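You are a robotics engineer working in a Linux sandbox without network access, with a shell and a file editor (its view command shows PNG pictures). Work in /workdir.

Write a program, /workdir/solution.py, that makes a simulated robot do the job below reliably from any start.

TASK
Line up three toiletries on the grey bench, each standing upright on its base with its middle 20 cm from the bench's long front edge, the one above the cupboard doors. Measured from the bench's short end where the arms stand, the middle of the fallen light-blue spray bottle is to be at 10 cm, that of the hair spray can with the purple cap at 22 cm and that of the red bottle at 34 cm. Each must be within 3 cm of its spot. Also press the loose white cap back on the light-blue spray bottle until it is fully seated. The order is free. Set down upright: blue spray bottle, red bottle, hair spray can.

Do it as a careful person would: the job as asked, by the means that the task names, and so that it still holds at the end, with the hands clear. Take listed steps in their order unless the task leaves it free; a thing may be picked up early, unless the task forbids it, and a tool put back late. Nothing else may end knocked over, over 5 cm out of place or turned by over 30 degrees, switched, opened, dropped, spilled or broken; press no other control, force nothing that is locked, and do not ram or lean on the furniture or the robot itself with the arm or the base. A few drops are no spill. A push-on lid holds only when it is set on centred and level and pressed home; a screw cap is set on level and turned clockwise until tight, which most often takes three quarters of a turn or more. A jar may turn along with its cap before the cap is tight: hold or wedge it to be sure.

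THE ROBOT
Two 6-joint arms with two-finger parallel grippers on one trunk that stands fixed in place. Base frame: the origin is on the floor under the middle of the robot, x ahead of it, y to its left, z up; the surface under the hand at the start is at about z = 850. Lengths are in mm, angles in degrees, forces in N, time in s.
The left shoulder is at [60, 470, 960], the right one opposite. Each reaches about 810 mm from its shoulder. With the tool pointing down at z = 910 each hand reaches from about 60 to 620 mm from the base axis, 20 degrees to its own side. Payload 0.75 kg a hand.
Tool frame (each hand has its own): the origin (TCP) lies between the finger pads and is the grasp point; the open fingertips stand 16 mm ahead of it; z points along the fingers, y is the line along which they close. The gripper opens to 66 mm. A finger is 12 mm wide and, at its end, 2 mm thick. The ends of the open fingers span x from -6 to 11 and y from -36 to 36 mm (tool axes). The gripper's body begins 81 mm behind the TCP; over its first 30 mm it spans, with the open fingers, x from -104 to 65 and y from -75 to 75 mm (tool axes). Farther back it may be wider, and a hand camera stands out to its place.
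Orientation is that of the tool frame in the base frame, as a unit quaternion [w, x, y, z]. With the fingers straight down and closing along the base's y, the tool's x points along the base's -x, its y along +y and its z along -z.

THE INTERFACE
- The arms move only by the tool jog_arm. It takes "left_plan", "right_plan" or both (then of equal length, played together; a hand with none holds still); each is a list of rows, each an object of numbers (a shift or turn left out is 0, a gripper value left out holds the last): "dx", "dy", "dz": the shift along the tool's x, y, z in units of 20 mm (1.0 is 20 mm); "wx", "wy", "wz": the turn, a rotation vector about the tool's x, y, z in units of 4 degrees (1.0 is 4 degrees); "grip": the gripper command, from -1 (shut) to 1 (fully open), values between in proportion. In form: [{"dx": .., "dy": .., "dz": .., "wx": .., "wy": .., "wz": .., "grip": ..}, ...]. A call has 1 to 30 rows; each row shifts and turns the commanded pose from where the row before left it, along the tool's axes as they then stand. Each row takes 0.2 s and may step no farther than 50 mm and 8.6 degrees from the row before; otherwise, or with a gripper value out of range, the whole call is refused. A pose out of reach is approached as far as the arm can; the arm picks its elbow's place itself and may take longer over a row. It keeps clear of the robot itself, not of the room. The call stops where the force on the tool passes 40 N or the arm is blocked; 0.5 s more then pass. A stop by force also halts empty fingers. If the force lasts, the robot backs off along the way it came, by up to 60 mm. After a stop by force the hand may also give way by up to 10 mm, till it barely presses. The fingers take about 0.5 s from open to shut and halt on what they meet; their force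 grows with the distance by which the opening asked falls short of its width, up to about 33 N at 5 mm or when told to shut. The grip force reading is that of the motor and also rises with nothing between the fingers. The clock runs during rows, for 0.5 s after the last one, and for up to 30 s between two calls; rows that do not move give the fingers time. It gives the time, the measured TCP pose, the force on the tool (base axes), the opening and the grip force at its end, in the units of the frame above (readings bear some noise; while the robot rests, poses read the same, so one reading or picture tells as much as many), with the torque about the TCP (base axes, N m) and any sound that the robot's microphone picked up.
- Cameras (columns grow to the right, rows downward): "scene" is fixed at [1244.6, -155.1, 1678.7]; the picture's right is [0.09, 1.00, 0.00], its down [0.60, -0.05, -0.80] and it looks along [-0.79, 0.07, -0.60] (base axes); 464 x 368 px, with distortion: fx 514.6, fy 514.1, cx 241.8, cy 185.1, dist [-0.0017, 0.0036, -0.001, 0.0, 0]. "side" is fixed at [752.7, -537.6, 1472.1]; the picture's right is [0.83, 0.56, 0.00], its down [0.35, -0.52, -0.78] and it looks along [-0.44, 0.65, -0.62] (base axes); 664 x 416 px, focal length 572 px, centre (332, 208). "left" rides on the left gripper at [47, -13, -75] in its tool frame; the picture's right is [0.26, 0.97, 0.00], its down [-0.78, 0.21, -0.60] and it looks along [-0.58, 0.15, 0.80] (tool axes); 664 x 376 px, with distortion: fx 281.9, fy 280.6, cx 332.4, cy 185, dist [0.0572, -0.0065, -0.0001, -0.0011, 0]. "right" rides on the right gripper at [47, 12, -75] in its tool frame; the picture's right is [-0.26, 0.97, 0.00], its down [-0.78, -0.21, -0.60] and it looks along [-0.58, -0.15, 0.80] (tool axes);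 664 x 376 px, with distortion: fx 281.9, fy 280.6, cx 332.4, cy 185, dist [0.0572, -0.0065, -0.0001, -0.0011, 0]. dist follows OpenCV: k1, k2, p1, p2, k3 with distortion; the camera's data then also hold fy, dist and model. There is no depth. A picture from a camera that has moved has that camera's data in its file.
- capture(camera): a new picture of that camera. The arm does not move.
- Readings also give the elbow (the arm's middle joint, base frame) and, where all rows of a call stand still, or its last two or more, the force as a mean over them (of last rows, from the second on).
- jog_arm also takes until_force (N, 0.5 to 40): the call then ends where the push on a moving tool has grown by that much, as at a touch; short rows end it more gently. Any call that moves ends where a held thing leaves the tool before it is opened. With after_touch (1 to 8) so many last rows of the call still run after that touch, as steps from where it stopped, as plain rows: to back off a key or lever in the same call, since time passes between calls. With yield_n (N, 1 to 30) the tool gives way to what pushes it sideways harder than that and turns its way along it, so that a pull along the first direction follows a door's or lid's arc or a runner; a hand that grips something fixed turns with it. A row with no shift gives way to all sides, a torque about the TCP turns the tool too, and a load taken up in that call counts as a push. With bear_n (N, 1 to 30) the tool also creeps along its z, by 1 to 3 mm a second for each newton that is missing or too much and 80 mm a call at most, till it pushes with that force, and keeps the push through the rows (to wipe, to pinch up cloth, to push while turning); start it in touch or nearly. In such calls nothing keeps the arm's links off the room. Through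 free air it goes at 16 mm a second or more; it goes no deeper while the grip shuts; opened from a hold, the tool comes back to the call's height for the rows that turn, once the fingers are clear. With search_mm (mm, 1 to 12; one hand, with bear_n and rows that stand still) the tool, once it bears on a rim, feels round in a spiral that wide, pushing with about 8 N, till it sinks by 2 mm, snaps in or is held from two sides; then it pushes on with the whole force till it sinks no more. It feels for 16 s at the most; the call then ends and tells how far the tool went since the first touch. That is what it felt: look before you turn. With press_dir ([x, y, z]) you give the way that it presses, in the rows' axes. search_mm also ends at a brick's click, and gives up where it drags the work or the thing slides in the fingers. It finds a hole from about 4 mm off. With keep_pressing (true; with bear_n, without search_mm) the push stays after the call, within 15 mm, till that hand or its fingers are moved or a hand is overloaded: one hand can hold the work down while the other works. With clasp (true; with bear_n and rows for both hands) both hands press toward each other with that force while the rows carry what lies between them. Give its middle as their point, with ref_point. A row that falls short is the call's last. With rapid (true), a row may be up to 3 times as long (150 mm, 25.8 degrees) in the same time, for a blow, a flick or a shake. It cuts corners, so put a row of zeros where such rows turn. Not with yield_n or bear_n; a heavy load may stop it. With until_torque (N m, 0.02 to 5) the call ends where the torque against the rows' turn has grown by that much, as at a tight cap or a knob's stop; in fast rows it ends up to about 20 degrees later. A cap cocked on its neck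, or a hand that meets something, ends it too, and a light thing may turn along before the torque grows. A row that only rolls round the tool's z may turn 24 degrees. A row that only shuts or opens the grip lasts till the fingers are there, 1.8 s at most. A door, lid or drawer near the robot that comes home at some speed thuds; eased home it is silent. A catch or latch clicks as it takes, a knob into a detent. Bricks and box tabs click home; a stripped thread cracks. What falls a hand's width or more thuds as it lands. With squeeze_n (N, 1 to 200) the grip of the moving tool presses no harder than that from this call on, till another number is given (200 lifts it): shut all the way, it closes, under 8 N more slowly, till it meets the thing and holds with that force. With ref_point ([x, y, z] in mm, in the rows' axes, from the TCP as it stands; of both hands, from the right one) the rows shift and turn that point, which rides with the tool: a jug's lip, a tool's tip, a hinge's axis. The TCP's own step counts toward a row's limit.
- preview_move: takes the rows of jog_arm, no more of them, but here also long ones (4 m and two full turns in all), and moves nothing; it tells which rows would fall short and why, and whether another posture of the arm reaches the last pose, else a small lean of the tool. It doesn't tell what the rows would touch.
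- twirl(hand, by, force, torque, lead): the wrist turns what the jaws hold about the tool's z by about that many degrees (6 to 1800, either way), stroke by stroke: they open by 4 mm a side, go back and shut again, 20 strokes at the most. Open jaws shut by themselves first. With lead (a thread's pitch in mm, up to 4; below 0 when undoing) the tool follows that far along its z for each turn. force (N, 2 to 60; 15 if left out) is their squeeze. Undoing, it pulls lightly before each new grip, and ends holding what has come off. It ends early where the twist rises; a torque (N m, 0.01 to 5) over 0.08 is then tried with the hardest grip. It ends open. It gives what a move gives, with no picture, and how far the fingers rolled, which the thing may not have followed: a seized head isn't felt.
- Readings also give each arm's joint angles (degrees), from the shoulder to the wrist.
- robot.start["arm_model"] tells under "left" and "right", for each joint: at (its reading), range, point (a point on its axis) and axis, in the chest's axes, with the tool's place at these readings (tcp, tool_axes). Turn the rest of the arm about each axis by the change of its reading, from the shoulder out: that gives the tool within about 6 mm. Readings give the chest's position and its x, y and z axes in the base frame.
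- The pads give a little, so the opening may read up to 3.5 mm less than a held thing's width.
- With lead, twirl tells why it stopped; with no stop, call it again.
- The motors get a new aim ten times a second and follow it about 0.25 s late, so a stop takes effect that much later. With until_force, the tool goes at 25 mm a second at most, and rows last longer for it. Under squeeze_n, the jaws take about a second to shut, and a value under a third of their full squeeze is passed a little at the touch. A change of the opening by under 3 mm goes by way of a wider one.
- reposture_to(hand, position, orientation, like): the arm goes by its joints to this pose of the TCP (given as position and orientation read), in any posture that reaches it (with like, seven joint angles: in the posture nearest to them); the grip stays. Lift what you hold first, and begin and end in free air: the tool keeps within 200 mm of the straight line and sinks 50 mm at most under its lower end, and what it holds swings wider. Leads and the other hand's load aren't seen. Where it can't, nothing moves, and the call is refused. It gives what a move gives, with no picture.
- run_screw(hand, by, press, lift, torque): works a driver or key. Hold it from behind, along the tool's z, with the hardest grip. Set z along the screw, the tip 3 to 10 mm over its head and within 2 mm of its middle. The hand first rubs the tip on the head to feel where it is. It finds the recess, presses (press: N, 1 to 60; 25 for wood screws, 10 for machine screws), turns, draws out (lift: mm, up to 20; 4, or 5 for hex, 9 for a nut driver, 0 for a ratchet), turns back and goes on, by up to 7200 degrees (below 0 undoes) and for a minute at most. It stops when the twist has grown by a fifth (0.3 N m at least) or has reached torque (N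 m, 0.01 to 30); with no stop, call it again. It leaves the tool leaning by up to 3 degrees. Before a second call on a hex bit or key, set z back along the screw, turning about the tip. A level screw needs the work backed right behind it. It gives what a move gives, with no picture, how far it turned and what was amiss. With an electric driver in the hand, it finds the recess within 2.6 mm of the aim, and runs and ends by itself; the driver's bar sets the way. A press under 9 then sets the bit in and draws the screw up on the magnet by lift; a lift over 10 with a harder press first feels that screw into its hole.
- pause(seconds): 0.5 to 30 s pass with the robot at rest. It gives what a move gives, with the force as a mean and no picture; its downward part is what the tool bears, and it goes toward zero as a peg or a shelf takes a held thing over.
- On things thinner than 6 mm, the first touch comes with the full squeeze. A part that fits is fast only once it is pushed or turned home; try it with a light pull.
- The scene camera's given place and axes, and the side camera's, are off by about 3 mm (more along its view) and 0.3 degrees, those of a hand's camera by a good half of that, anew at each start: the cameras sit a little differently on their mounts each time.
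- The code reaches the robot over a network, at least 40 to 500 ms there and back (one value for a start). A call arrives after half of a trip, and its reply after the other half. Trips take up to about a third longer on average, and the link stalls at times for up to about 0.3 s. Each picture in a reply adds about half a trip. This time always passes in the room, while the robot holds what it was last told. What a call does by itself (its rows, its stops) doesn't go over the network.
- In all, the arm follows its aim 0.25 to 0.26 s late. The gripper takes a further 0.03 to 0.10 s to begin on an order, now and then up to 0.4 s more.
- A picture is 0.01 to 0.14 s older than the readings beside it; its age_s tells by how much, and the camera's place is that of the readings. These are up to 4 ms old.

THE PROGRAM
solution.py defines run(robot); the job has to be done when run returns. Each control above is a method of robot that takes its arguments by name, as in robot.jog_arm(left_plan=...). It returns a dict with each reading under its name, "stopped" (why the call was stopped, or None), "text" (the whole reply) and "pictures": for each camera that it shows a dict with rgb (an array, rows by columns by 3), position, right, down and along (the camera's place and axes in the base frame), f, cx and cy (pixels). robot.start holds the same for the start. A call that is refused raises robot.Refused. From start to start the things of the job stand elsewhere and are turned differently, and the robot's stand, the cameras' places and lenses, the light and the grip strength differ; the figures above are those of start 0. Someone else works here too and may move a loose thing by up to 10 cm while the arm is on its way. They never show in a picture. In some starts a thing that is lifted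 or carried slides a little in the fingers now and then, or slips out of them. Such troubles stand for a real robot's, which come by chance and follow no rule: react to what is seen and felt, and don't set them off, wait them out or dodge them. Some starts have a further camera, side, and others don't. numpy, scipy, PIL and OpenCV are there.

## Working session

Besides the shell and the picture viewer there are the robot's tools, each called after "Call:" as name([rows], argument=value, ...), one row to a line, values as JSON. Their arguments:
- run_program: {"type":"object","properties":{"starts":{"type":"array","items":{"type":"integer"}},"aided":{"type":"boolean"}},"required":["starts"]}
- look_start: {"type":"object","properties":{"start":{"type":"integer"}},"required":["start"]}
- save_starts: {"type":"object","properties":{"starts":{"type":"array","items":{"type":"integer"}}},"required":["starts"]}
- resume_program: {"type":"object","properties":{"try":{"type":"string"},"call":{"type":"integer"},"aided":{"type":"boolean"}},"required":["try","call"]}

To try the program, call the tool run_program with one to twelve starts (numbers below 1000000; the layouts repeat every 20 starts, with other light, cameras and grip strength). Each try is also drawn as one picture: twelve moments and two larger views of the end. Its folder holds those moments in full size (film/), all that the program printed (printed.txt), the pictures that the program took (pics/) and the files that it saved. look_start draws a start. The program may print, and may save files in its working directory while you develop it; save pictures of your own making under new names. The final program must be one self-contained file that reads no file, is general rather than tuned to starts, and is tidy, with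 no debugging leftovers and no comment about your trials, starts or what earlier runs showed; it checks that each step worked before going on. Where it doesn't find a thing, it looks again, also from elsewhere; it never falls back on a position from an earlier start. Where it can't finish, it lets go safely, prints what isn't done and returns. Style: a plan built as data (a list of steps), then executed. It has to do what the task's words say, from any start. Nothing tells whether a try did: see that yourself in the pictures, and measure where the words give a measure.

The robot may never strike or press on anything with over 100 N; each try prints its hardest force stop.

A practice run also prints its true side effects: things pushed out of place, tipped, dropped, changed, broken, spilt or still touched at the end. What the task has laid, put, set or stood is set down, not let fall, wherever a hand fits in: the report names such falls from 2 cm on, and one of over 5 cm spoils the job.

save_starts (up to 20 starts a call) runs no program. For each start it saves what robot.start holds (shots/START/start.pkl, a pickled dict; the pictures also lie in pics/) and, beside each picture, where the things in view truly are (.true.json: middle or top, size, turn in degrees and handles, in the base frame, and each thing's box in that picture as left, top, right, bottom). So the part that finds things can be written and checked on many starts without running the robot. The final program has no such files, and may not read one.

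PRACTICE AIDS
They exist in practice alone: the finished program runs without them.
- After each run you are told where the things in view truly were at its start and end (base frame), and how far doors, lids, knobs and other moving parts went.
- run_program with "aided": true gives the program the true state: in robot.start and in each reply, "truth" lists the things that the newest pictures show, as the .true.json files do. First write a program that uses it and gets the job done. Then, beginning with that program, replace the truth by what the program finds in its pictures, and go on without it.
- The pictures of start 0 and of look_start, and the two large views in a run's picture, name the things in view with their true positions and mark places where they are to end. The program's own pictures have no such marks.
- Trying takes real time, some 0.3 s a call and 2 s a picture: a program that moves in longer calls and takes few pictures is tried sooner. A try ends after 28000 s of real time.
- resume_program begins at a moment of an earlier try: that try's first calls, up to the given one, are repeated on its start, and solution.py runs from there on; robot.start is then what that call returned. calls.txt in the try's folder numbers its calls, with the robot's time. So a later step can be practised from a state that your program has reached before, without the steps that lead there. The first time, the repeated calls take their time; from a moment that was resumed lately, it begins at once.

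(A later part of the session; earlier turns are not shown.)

```bash
cd /workdir && sed -n 620,1180p solution.py
```

```text
        outer = np.concatenate(beside + [beyond] * 2, axis=1)
    inside, outside = (view.sample(view.colours[thing.colour], view.project(points)) for points in (inner, outer))
    if thing.shape is CAP:
        inside = inside.min(axis=1) if by_top else inside.mean(axis=1)
        scores = 3.0 * (inside - np.sort(outside, axis=1)[:, -3:].mean(axis=1))
    else:
        scores = inside.mean(axis=1) - 0.7 * outside.mean(axis=1)
    return scores * view.frames(view.project(on_axis.mean(axis=1)))


def candidate_poses(views, thing, lying):
    """The likeliest ways for the thing to stand, or to lie, on the bench, from its colour alone: (score, pose)."""
    stride, yaws, pose_at = (8.0, np.arange(0, 360, 15), thing.lying) if lying else (4.0, [0], thing.standing)
    x, y = (v.ravel() for v in np.meshgrid(np.arange(*SEARCH_X, stride), np.arange(*SEARCH_Y, stride)))
    scores = np.zeros((len(yaws), len(x)))
    for view in views:
        spread = cv2.dilate(view.colours[thing.colour], np.ones((5, 5)))
        for row, yaw in zip(scores, yaws):
            base = pose_at(0, 0, yaw)
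            origins = np.column_stack([x, y, np.zeros(len(x))]) + base[:3, 3]
            near = view.sample(spread, view.project(origins + np.mean(thing.band) * base[:3, 2])) > 0.3
            if near.any():
                row[near] += np.maximum(colour_scores(view, thing, origins[near], base[:3, 2]), 0.0)
    found = []
    for _ in range(4 if thing.shape is CAP else 2):
        turn, place = np.unravel_index(np.argmax(scores), scores.shape)
        if scores[turn, place] < 0.15:
            break
        turns = (0, 180) if lying else [0] if thing.shape.round else range(0, 180, 30)
        found += [(scores[turn, place], pose_at(x[place], y[place], yaws[turn] + more)) for more in turns]
        scores[:, np.hypot(x - x[place], y - y[place]) < 30] = 0.0
    return found


def axis_contrast(views, thing, others, heights):
    """How much brighter than beside it the pictures are at these heights on the thing's axis."""
    points, found = np.array([thing.at(height) for height in heights]), []
    for view in views:
        across = 24.0 * unit(np.cross(points - view.eye, thing.axis))
        middle, *sides = (view.sample(view.colours["bright"], view.project(points + s * across)) for s in (0, 1, -1))
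        found += list((middle - np.maximum(*sides))[view.shows(points, [thing, *others], skin=14.0)])
    return np.mean(found) if found else 0.05


def end_shading(views, thing, others, height):
    """How unevenly shaded one end of the cap is; the open end is much more so than the closed one."""
    around = np.radians(np.arange(0, 360, 20))
    disc = apply(thing.pose, [(r * math.cos(a), r * math.sin(a), height) for r in (5.0, 11.0) for a in around])
    outward, found = unit(thing.at(height) - thing.middle), [(0.125, 5.0)]
    for view in views:
        toward = view.eye - thing.at(height)
        width = 2 * thing.shape.radius * view.focal[0] * (toward @ outward) / (toward @ toward)
        if width > 5.0 and view.shows(disc, others).all():
            shade = view.sample(view.rgb, view.project(disc)).mean(axis=1)
            found.append((shade.std() / shade.mean(), width))
    return np.average(np.array(found)[:, 0], weights=np.array(found)[:, 1])


def wrong_end(views, thing, others):
    """Toward 1 where the pictures show the thing's top at its base, toward 0 where they show it in place."""
    if thing.colour == "blue":
        top, base = (axis_contrast(views, thing, others, heights) for heights in ((150, 158, 174), (-12, -20, -34)))
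        return ramp(top - base, 0.15, -0.15)
    if thing.shape is CAP and thing.upright:
        return ramp(axis_contrast(views, thing, others, [thing.shape.height]), 0.08, 0.0)
    if thing.shape is CAP:
        top, base = (end_shading(views, thing, others, height) for height in (thing.shape.height, 0.0))
        return ramp(base - top, 0.05, -0.05)
    return 0.0


def search(views, thing, others):
    """Look for a thing all over the bench, standing or lying. Gives the best match."""
    best = Match(None, 0.0, 1e3)
    before = [view.pose.copy() for view in views]
    believed = [thing.pose] if thing.pose is not None and thing.resting else []
    candidates = candidate_poses(views, thing, lying=False) + candidate_poses(views, thing, lying=True)
    least = (0.25 if thing.shape is CAP else 0.6) * max((score for score, _ in candidates), default=0.0)
    for pose in believed + [pose for score, pose in candidates if score > least]:
        trial = thing.copy_at(pose)
        fit(views, [trial], others, reaches=(7, 5, 4, 3, 2.5, 2.5))
        found = match(views, trial, others)
        unlikely = 0.0 if trial.upright else 0.12 if thing.shape is CAP else 0.04
        found = found._replace(share=found.share - unlikely - 0.25 * wrong_end(views, trial, others))
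        free = all(other.distance(np.array([trial.middle]))[0] > trial.shape.thin / 2 for other in others)
        if free and found.evidence > best.evidence:
            best = found
        for view, camera in zip(views, before):
            view.pose = camera.copy()
    return best


def follow_in_hand_view(view, things, others=()):
    """Settle a hand camera's true pose on things whose places are about known; the first one counts most."""
    poses = [thing.pose.copy() for thing in things]
    doubts = [np.array([0.02, 0.02, 0.1 if t.shape.round and t.upright else 4.0, 2.5, 2.5, 0.5]) for t in things]
    view.pose = view.expected.copy()
    span = 12.0 + 10.0 * view.doubt[0]
    starts = list(picture_shifts(view, things[:1], [*things[1:], *others], span, 2)) + [np.zeros(2)]
    if len(things) > 1:
        starts += list(picture_shifts(view, things, others, span))
    best = -1.0, view.expected.copy(), poses
    for shift in starts:
        view.pose = view.expected.copy()
        swing_camera(view, shift)
        for thing, pose in zip(things, poses):
            thing.pose = pose.copy()
        fit([view], things, others, reaches=(14, 10, 8, 6, 4, 3, 2.5), doubts=doubts)
        found = [support(view, t, [o for o in (*things, *others) if o is not t]) for t in things]
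        score = sum(share * min(length, 250.0) * (1.0 if i else 3.0) for i, (share, length) in enumerate(found))
        if score > best[0]:
            best = score, view.pose.copy(), [thing.pose.copy() for thing in things]
    view.pose = best[1]
    for thing, pose in zip(things, best[2]):
        thing.pose = pose


def follow_held(views, thing, others, doubt, span):
    """The best match for a held thing, which may have slid in the fingers; the cameras stay as they are."""
    start, found = thing.pose.copy(), []
    starts = [-share * thing.shape.height * thing.axis for share in (0.0, 0.07, 0.14, 0.21)]
    for view in views:
        scale = np.linalg.norm(thing.middle - view.eye) / view.focal[0]
        starts += [view.pose[:3, :2] @ shift * scale for shift in picture_shifts(view, [thing], others, span / scale)]
    for shift in starts:
        thing.pose = shifted(start, shift)
        near = views[0].read_tool is not None
        fit(views, [thing], others, reaches=(16, 12, 9, 6, 4, 3, 3) if near else (6, 5, 4, 3, 2.5),
            doubts=[doubt], cameras=False)
        found.append(match(views, thing, others))
    return max(found, key=lambda one: one.evidence - 0.3 * gap(one.pose, start)[0])


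# ---------------------------------------------------------------- the bench

def tints(colours):
    return colours / (colours.sum(axis=-1, keepdims=True) + 0.02)


def first_edge(view, things, origin, outward, along, stretch):
    """Going outward from origin past all the things, the first long straight edge: (distance, slant)."""
    outermost = max((end - origin) @ outward for t in things for end in (t.at(0.0), t.at(t.shape.height)))
    lengthwise, across = np.arange(*stretch, 5.0), outermost + np.arange(-24.0, 300.0, 1.0)
    points = origin + lengthwise[:, None, None] * along + across[:, None] * outward
    colours = cv2.blur(view.sample(view.rgb, view.project(points)), (3, 1))
    shown = view.shows(points[:, ::6].reshape(-1, 3), things).reshape(len(lengthwise), -1)
    shown = cv2.erode(np.repeat(shown, 6, axis=1).astype(np.uint8), np.ones((1, 13))) > 0
    if shown[:, :30].sum() < 100:
        return None
    grey = np.median(tints(colours[:, :30][shown[:, :30]]), axis=0)
    inner, outer = np.roll(colours, 3, axis=1), np.roll(colours, -3, axis=1)
    shown &= np.linalg.norm(tints(np.roll(colours, 10, axis=1)) - grey, axis=-1) < 0.06
    change = np.where(shown, np.linalg.norm(inner - outer, axis=-1) / (inner.mean(axis=-1) + 0.05), np.nan)
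    slants, lows, means = np.arange(-5.0, 5.1, 0.5), [], []
    for slant in slants:
        offsets = np.round(lengthwise * math.tan(math.radians(slant))).astype(int)
        lined = np.sort([np.roll(row, -offset) for row, offset in zip(change, offsets)], axis=0)
        counts = np.isfinite(lined).sum(axis=0)
        lows.append(np.where(counts >= 20, lined[(0.3 * counts).astype(int), np.arange(len(across))], 0.0))
        means.append(np.nansum(np.sqrt(lined), axis=0) / np.maximum(counts, 20) / (1 + (slant / 12.0) ** 2))
    strong = np.flatnonzero(np.max(lows, axis=0)[30:-30] > 0.14) + 30
    if not len(strong):
        return None
    nearby = np.array(means)[:, strong[0]:strong[0] + 12]
    turn, step = np.unravel_index(np.argmax(nearby), nearby.shape)
    return across[strong[0] + step], slants[turn]


class Bench:
    """The bench top: its front corner at the arms' end, and the other things that lie on it."""

    WORK_LENGTH = 640.0
    WORK_DEPTH = 470.0
    CELL = 4.0
    CLUTTER_HEIGHT = 35.0

    def __init__(self, corner, yaw):
        self.pose = make_pose(about_z(yaw) @ np.diag([1.0, -1.0, 1.0]), (*corner, BENCH_Z))
        self.clutter_distance = np.full((1, 1), 1e3)

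    def spot(self, from_end, from_front):
        return apply(self.pose, (from_end, from_front, 0.0))

    def measure(self, points):
        """Distances from the short end and from the front edge, and the height above the top."""
        return apply(inverse(self.pose), points)

    def find_clutter(self, views, things):
        """Mark the coloured patches in the working strip that belong to none of the known things."""
        ends, fronts = np.mgrid[0:self.WORK_LENGTH:self.CELL, 0:self.WORK_DEPTH:self.CELL]
        points = apply(self.pose, np.stack([ends, fronts, np.full(ends.shape, 15.0)], axis=-1)).reshape(-1, 3)
        seen, plain = np.zeros(len(points), bool), np.zeros(len(points), bool)
        for view in views:
            shown = view.shows(points, things)
            if shown.sum() < 500:
                continue
            tint = tints(view.sample(cv2.GaussianBlur(view.rgb, (0, 0), 1.0), view.project(points)))
            seen |= shown
            plain |= shown & (np.linalg.norm(tint - np.median(tint[shown], axis=0), axis=1) < 0.06)
        taken = seen & ~plain & (fronts.ravel() > 25) & (ends.ravel() > 20)
        for thing in things:
            taken &= thing.distance(points) > 6.0
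        taken = cv2.morphologyEx(taken.reshape(ends.shape).astype(np.uint8), cv2.MORPH_OPEN, np.ones((4, 4)))
        self.clutter_distance = np.minimum(cv2.distanceTransform(1 - taken, cv2.DIST_L2, 5), 250.0) * self.CELL

    def distance(self, points):
        """How far the points keep from the clutter and from the back of the bench, where tall things stand."""
        end, front, height = self.measure(points).T
        rows, columns = self.clutter_distance.shape
        beside = self.clutter_distance[np.clip(end / self.CELL, 0, rows - 1).astype(int),
                                       np.clip(front / self.CELL, 0, columns - 1).astype(int)]
        clutter = np.hypot(beside, np.maximum(height - self.CLUTTER_HEIGHT, 0.0)) + 4.0
        back = np.maximum(np.maximum(self.WORK_DEPTH + 20.0 - front, -20.0 - end), height - 280.0)
        return np.minimum(clutter, back)


def agreed_edge(edges):
    """The middle one of the views' findings (the inner one of two), with the slant of those near it."""
    edges = np.array(sorted(edge for edge in edges if edge)).reshape(-1, 2)
    if not len(edges):
        return None
    return np.median(edges[np.abs(edges[:, 0] - edges[(len(edges) - 1) // 2, 0]) < 8], axis=0)


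def find_bench(views, things):
    """The bench from its front edge and its short end, or None if they don't show."""
    origin = np.append(np.mean([thing.middle[:2] for thing in things], axis=0), BENCH_Z)
    x, y = np.eye(3)[:2]
    front = agreed_edge(first_edge(view, things, origin, y, x, (-80, 320)) for view in views)
    if front is None:
        return None
    end = agreed_edge(first_edge(view, things, origin, -x, y, (front[0] - 380, front[0] - 10)) for view in views)
    if end is None:
        return None
    yaw = (front[1] + end[1]) / 2
    return Bench((origin + about_z(yaw) @ (-end[0], front[0], 0.0))[:2], yaw)


# ---------------------------------------------------------------- choosing grasps and places

SPOTS = {"spray": (100.0, 200.0), "can": (220.0, 200.0), "red": (340.0, 200.0)}
MIDDLE_OF_ROW = (160.0, 200.0)
CLOSE_ENOUGH = 15.0
BACK_OFF = 60.0
LIFT = 30.0
CAP_HOVER = 52.0
UNDONE_COST = 200.0
DETOUR_COST = 7.0

Hold = namedtuple("Hold", "pitch height cost spins")
Transfer = namedtuple("Transfer", "cost hand grasp posture end_posture target")
Move = namedtuple("Move", "thing spot yaw lying", defaults=(None, None, False))  # no spot: the cap goes on
Step = namedtuple("Step", "action move")

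ALL_ROUND = dict.fromkeys(range(0, 360, 15), 0.0)
ACROSS_THIN = {side + turn: abs(turn) / 5.0 for side in (0, 180) for turn in (-15, 0, 15)}
ACROSS_WIDE = {90: 0.0, 270: 0.0}
HOLDS = {
    "spray": [Hold(pitch, height, cost + pitch / 80, ALL_ROUND)
              for pitch in (0, 10, 25, 45) for height, cost in ((82, 0.0), (94, 0.0), (108, 2.5))],
    "can": [Hold(pitch, height, cost + abs(pitch - 35) / 40, ALL_ROUND)
            for pitch in (5, 20, 35, 50) for height, cost in ((86, 0.0), (100, 1.5))],
    "red": [Hold(pitch, height, cost + abs(pitch - 35) / 40, ACROSS_THIN)
            for pitch in (10, 22, 35, 50) for height, cost in ((96, 0.0), (110, 1.0), (125, 4.0))]
           + [Hold(pitch, 153, 22.0, ACROSS_WIDE) for pitch in (0, 15, 30, 50)],
    "cap": [Hold(pitch, 33, abs(pitch - 72) / 10, ALL_ROUND) for pitch in (30, 36, 45, 56, 64, 72, 80)],
}
# Further holds for a lying thing, good only for laying it down elsewhere.
SHIFTING_HOLDS = {key: [Hold(pitch, height, 3.0 + abs(pitch) / 20, spins)
                        for pitch in (-45, -30, -15, 0, 25, 45) for height in heights]
                  for key, heights, spins in (("spray", (50, 72, 112), ALL_ROUND), ("can", (60, 90), ALL_ROUND),
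                                              ("red", (30, 153), ACROSS_WIDE), ("cap", (25,), ALL_ROUND))}


def backed_off(tool, distance=BACK_OFF):
    return shifted(tool, -distance * tool[:3, 2])


def moved(thing, move):
    return thing.copy_at((thing.lying if move.lying else thing.standing)(*move.spot[:2], move.yaw or 0.0))
< truncated lines 281-296 >
...        spare = min(arm.spare_reach(pose) for pose in [tool] + around)
            if spare < 8.0:
                continue
            for q in arm.postures(tool, 6.0):
                near = [arm.nearest_posture(pose, q, 5.0) for pose in around]
                if any(other is None or np.abs(other - q).max() > 40 for other in near):
                    continue
                links, fingers = arm.points(q, FULL_OPENING)
                swept = np.vstack([links, fingers, *arm.points(near[0], FULL_OPENING)])
                room = min(*(body.distance(swept).min() for body in [bench, *idle]), links[:, 2].min() - BENCH_Z + 8.0,
                           min(thing.distance(links).min() for thing in own) + 15.0)
                if room < 12.0:
                    continue
                joint_room = min(np.minimum(p - arm.limits[:, 0], arm.limits[:, 1] - p).min() for p in [q] + near)
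                failures = sum(np.abs(np.array(near) - end).max(axis=1).min() < 14.0 for end in arms[hand].dead_ends)
                costs.append(cost + 15.0 * failures + shortfall(room, 36.0, 9.0) + shortfall(spare, 45.0, 12.0)
                             + shortfall(joint_room, 20.0, 8.0) + shortfall(abs(q[4]), 25.0, 9.0)
                             + shortfall(-abs(q[3]), -100.0, 30.0) + shortfall(-q[1], -54.0, 4.0))
                for column, value in zip((hands, self.tools, labels, postures, points),
                                         (hand, tool, label, q, swept[swept[:, 2] < BENCH_Z + 230.0])):
                    column.append(value)
        self.hands, self.base_costs, self.rooms = np.array(hands, str), np.array(costs), {}
        self.labels, self.postures = np.reshape(labels, (-1, 2)), np.reshape(postures, (-1, 6))
        self.points = np.vstack(points).astype(np.float32)
        self.owners = np.repeat(np.arange(len(costs)), [len(some) for some in points[1:]])

    def room(self, thing):
        """How far each stance keeps from the thing, where that is near."""
        name = thing.name, thing.pose.tobytes()
        if name not in self.rooms:
            ends, margin = np.array([thing.at(0.0), thing.at(thing.shape.height)]), thing.shape.radius + 36.0
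            near = np.all((self.points > ends.min(axis=0) - margin) & (self.points < ends.max(axis=0) + margin), axis=1)
            self.rooms[name] = np.full(len(self.base_costs), 1e3)
            np.minimum.at(self.rooms[name], self.owners[near], thing.distance(self.points[near]))
        return self.rooms[name]

    def costs(self, obstacles):
        room = np.min([self.room(thing) for thing in obstacles], axis=0)
        return np.where(room < 9.0, np.inf, self.base_costs + shortfall(room, 36.0, 7.0))


class Planner:
    """Finds the order of the moves, and for each the hand and the grasp."""

    def __init__(self, arms, bench):
        self.arms, self.bench, self.cache = arms, bench, {}

    def goal(self, key):
        return self.bench.spot(*SPOTS[key])

    def in_place(self, key, thing, tolerance=CLOSE_ENOUGH):
        return key in SPOTS and thing.upright and np.linalg.norm((thing.middle - self.goal(key))[:2]) < tolerance

    def grasps(self, key, thing):
        """Tool poses on the thing, from above if it lies, with the fingertips clear of the bench."""
        for index, hold in enumerate(HOLDS[key] + ([] if thing.upright else SHIFTING_HOLDS[key])):
            spins = hold.spins
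            if not thing.upright:
                above = round(heading(-thing.pose[2, :2]))
                spins = {above + lean: abs(lean) / 8.0 for lean in (-14, -7, 0, 7, 14)} if thing.shape.round else spins
            for spin, cost in spins.items():
                tool = thing.pose @ make_pose(aim(spin, hold.pitch), (0.0, 0.0, hold.height))
                tips = apply(tool, [(x, y, FINGERTIP) for x in (-6, 7) for y in (-35, 35)])
                lack = BENCH_Z + 5.0 - tips[:, 2].min()
                if lack > 0:
                    if lack > -9.0 * tool[2, 2]:
                        continue
                    tool = backed_off(tool, lack / -tool[2, 2])
                for hand in self.arms:
                    yield hand, tool, hold.cost + cost, (index, spin)

    def picks(self, key, thing):
        name = key, thing.pose.tobytes()
        if name not in self.cache:
            self.cache[name] = Stances(self.arms, self.bench, [thing], self.grasps(key, thing), LIFT)
        return self.cache[name]

    def places(self, key, thing, spot, under):
        name = key, "to", spot.tobytes()
        if name not in self.cache:
            tools = [(hand, make_pose(aim(yaw, hold.pitch), spot + hold.height * UP), 0.0, (index, yaw))
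                     for hand in self.arms for index, hold in enumerate(HOLDS[key]) for yaw in ALL_ROUND
                     if not under or hold.pitch > 50]
            own = [thing.copy_at(make_pose(np.eye(3), spot)), *under]
            self.cache[name] = Stances(self.arms, self.bench, own, tools, CAP_HOVER if under else LIFT)
        return self.cache[name]

    def pairs(self, move, picks, places):
        """The picks and places that are one and the same grasp, with the wrist's swing and the thing's turn."""
        name = id(picks), id(places), move.yaw
        if name not in self.cache:
            first, second = picks.labels, places.labels
            i, j = np.nonzero((first[:, :1] == second[:, 0]) & (picks.hands[:, None] == places.hands))
            yaws = second[j, 1] - first[i, 1]
            wanted = yaws if move.yaw is None else 0.0 if move.lying else move.yaw
            keep = np.abs(wrap(2 * (yaws - wanted))) < (2 if move.lying else 16)
            i, j, yaws = i[keep], j[keep], yaws[keep]
            swing = np.abs(picks.postures[i] - places.postures[j])[:, [3, 5]].max(axis=1)
            self.cache[name] = i, j, (swing / 90.0) ** 2, yaws
        return self.cache[name]

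    def transfer(self, things, move):
        """The best way to make the move, or None."""
        thing, others = things[move.thing], [other for key, other in things.items() if key != move.thing]
        picks = self.picks(move.thing, thing)
        pick_costs = picks.costs(others)
        if not np.isfinite(pick_costs).any():
            return None
        under = [things["spray"]] if move.spot is None else []
        after = thing.copy_at(under[0].pose @ make_pose(np.eye(3), CAP_SEAT * UP)) if under else moved(thing, move)
        beside = [other for other in others if other not in under]
        if any(other.distance(after.spine).min() < thing.shape.radius + 12.0 for other in beside):
            return None
        base = after.at(0.0)
        places = self.picks(move.thing, after) if move.lying else self.places(move.thing, thing, base, under)
        i, j, swing, yaws = self.pairs(move, picks, places)
        costs = pick_costs[i] + places.costs(beside)[j] + swing
        if not np.isfinite(costs).any():
            return None
        best = np.argmin(costs)
        i, j = i[best], j[best]
        return Transfer(costs[best], picks.hands[i], inverse(thing.pose) @ picks.tools[i], picks.postures[i],
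                        places.postures[j], after.pose if move.lying else make_pose(about_z(yaws[best]), base))

    def resting_spots(self, things, key):
        """Free places, well inside the bench's edges, where a thing may stand for a while."""
        others = [other for name, other in things.items() if name != key]
        here = things[key].middle
        grid = np.array([self.bench.spot(end, front) for end in range(60, 420, 20) for front in range(60, 380, 20)])
        room = np.min([other.distance(grid + 20 * UP) for other in others] + [self.bench.distance(grid)], axis=0)
        taken = np.min([np.linalg.norm(grid - self.goal(name), axis=1) for name in SPOTS if name != key], axis=0)
        reach = np.linalg.norm(grid - self.arms["right"].kin.shoulder, axis=1)
        costs = (shortfall(room, 110.0, 25.0) + shortfall(taken, 110.0, 25.0) + shortfall(-reach, -660.0, 30.0)
                 + np.linalg.norm(grid - here, axis=1) / 150.0)
        spots = []
        for index in np.argsort(costs):
            if len(spots) < 4 and room[index] > 50 and all(np.linalg.norm(grid[index] - spot) > 70 for spot in spots):
                spots.append(grid[index])
        return spots

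    def detours(self, things):
        """Moves that make room, or that put a thing where it is easier to take."""
        for key, thing in things.items():
            spots = self.resting_spots(things, key)
            yield from (Move(key, spot, yaw) for spot in spots
                        for yaw in ([None] if thing.shape.round else range(0, 180, 30)))
            for spot in [] if thing.upright else [*spots[:3], self.bench.spot(*MIDDLE_OF_ROW)]:
                for yaw in range(0, 360, 45):
                    move = Move(key, spot, yaw, lying=True)
                    spine = moved(thing, move).spine
                    if min(self.bench.measure(spine)[:, :2].min(), self.bench.distance(spine).min()) > 45.0:
                        yield move

    def cheapest(self, things, detours, count, known):
        """The cost and the moves of the best way on, with at most so many of the detours."""
        state = count, *(thing.pose.round(1).tobytes() for thing in things.values())
        if state in known:
            return known[state]
        undone = [key for key, thing in things.items() if not self.in_place(key, thing)]
        moves = [(Move(key, self.goal(key)), 0) for key in undone if key != "cap"]
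        if "cap" in undone and "spray" not in undone:
            moves.append((Move("cap"), 0))
        if undone and count:
            moves += [(move, 1) for move in detours
                      if move.thing in things and not (move.lying and things[move.thing].upright)]
        best = UNDONE_COST * len(undone), []
        for move, detour in moves:
            transfer = detour * DETOUR_COST < best[0] and self.transfer(things, move)
            if not transfer or transfer.cost + detour * DETOUR_COST >= best[0]:
                continue
            after = {key: moved(thing, move) if key == move.thing else thing for key, thing in things.items()
                     if key != move.thing or move.spot is not None}
            cost, rest = self.cheapest(after, detours, count - detour, known)
            cost += transfer.cost + detour * DETOUR_COST
            if cost < best[0]:
                best = cost, [move] + rest
        known[state] = best
        return best

    def plan(self, things):
        """The steps that are left to do, as far as a way is found."""
        self.cache.clear()
        cost, moves = self.cheapest(things, [], 0, {})
        detours = list(self.detours(things))
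        if cost > 3 * DETOUR_COST:
            cost, moves = self.cheapest(things, [move for move in detours if not move.lying], 1, {})
        if cost > 9 * DETOUR_COST:
            cost, moves = self.cheapest(things, detours, 2, {})
        return [Step(action, move) for move in moves
                for action in (("pick", "press_on", "check_cap") if move.spot is None
                               else ("pick", "set_down", "check_place"))]


# ---------------------------------------------------------------- moving an arm

class Setback(Exception):
    """A step didn't work or the bench has changed: look again and make a new plan."""


def way_points(kin, start, goal, load, chance):
    """Postures that a path may pass through; with a load, many keep it just above the bench."""
    nodes = [start, goal]
    for share in np.linspace(0.0, 1.0, 7):
        q = start + share * (goal - start)
        tool = kin.tool(q)
        inward = unit((kin.shoulder - tool[:3, 3]) * (1, 1, 0))
        level = BENCH_Z + LIFT + 5 - apply(tool, load)[:, 2].min() if len(load) else 0.0
        shifts = [rise * UP + pull * inward for rise, pull in ((level, 0), (60, 30), (130, 40), (220, 80))]
        shifts += [np.append(chance.normal(0.0, 60.0, 2), rise) for rise in (level, level, level, level, 80.0, 160.0)]
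        if share in (0.0, 1.0):
            shifts += [rise * UP - back * tool[:3, 2] for rise in (0, 50, 120) for back in (50, 110)] + [50 * UP]
        nodes += [kin.nearest_posture(shifted(tool, shift), q) for shift in shifts]
        nodes.append(np.clip(q + (0, -25, -10, 0, 0, 0), kin.limits[:, 0] + 6, kin.limits[:, 1] - 6))
    return np.array([q for q in nodes if q is not None])


def find_path(nodes, judge, caution):
    """The cheapest way from the first posture to the second; judge(postures) gives clearances and tolls."""
    rooms, tolls = judge(nodes)
    least = min(16.0, rooms[:2].min() - 2.0)
    least = min(least, caution * least)
    nodes, tolls = nodes[rooms > least], tolls[rooms > least]
    lengths = np.linalg.norm((nodes[:, None] - nodes) * (9, 8, 6, 2, 3.5, 2), axis=-1)
    costs, tried = lengths * (1 + np.minimum(tolls[:, None], tolls)) + 40.0, np.zeros(lengths.shape, bool)
    for _ in range(1000):
        total, before = dijkstra(np.where(np.isfinite(costs), costs, 0.0), indices=0, return_predecessors=True)
        if not np.isfinite(total[1]):
            break
        route = [1]
        while route[0]:
            route.insert(0, before[route[0]])
        fresh = [(i, j) for i, j in zip(route, route[1:]) if not tried[i, j]]
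        if not fresh:
            return nodes[route]
        for i, j in fresh:
            rooms, tolls = judge(np.linspace(nodes[i], nodes[j], 2 + int(lengths[i, j] / 20)))
            cost = lengths[i, j] * (1 + tolls.mean()) + 40.0
            costs[i, j] = costs[j, i] = cost if rooms.min() > least else np.inf
            tried[i, j] = tried[j, i] = True
        costs[~tried] *= 1.01
    return None


class Arm:
    """One arm: its readings, the pose it was told to take, and how far its readings are off."""

    FINE = np.array([0.06, 0.12, 0.15, 0.25, 0.25, 0.4])
    JOINT_DOUBT = np.array([1.0, 0.7, 0.6, 2.2, 1.3, 2.5])
    SIGHTING_DOUBT = np.array([0.7] * 3 + [3.0] * 3)

    def __init__(self, robot, hand):
        self.robot, self.hand = robot, hand
        self.kin = Kinematics(robot.start["arm_model"][hand], robot.start["chest position"])
        self.held, self.in_hand, self.dead_ends = None, None, []
        self.offsets, self.unexplained, self.sightings, self.sighted_at = np.zeros(6), np.zeros(6), [], None
        self.take_readings(robot.start)
        self.command = self.reading.copy()

    def take_readings(self, reply):
        w, x, y, z = reply[self.hand + "_orientation"]
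        self.reading = make_pose(Rotation.from_quat([x, y, z, w]).as_matrix(), reply[self.hand + "_position"])
        self.posture = np.array(reply[self.hand + "_joint angles"])[Kinematics.MOVING]
        self.opening = reply[self.hand + "_opening"]
        self.error = self.error_at(self.posture)
        if self.held:
            self.held.pose = self.tool @ self.in_hand
```

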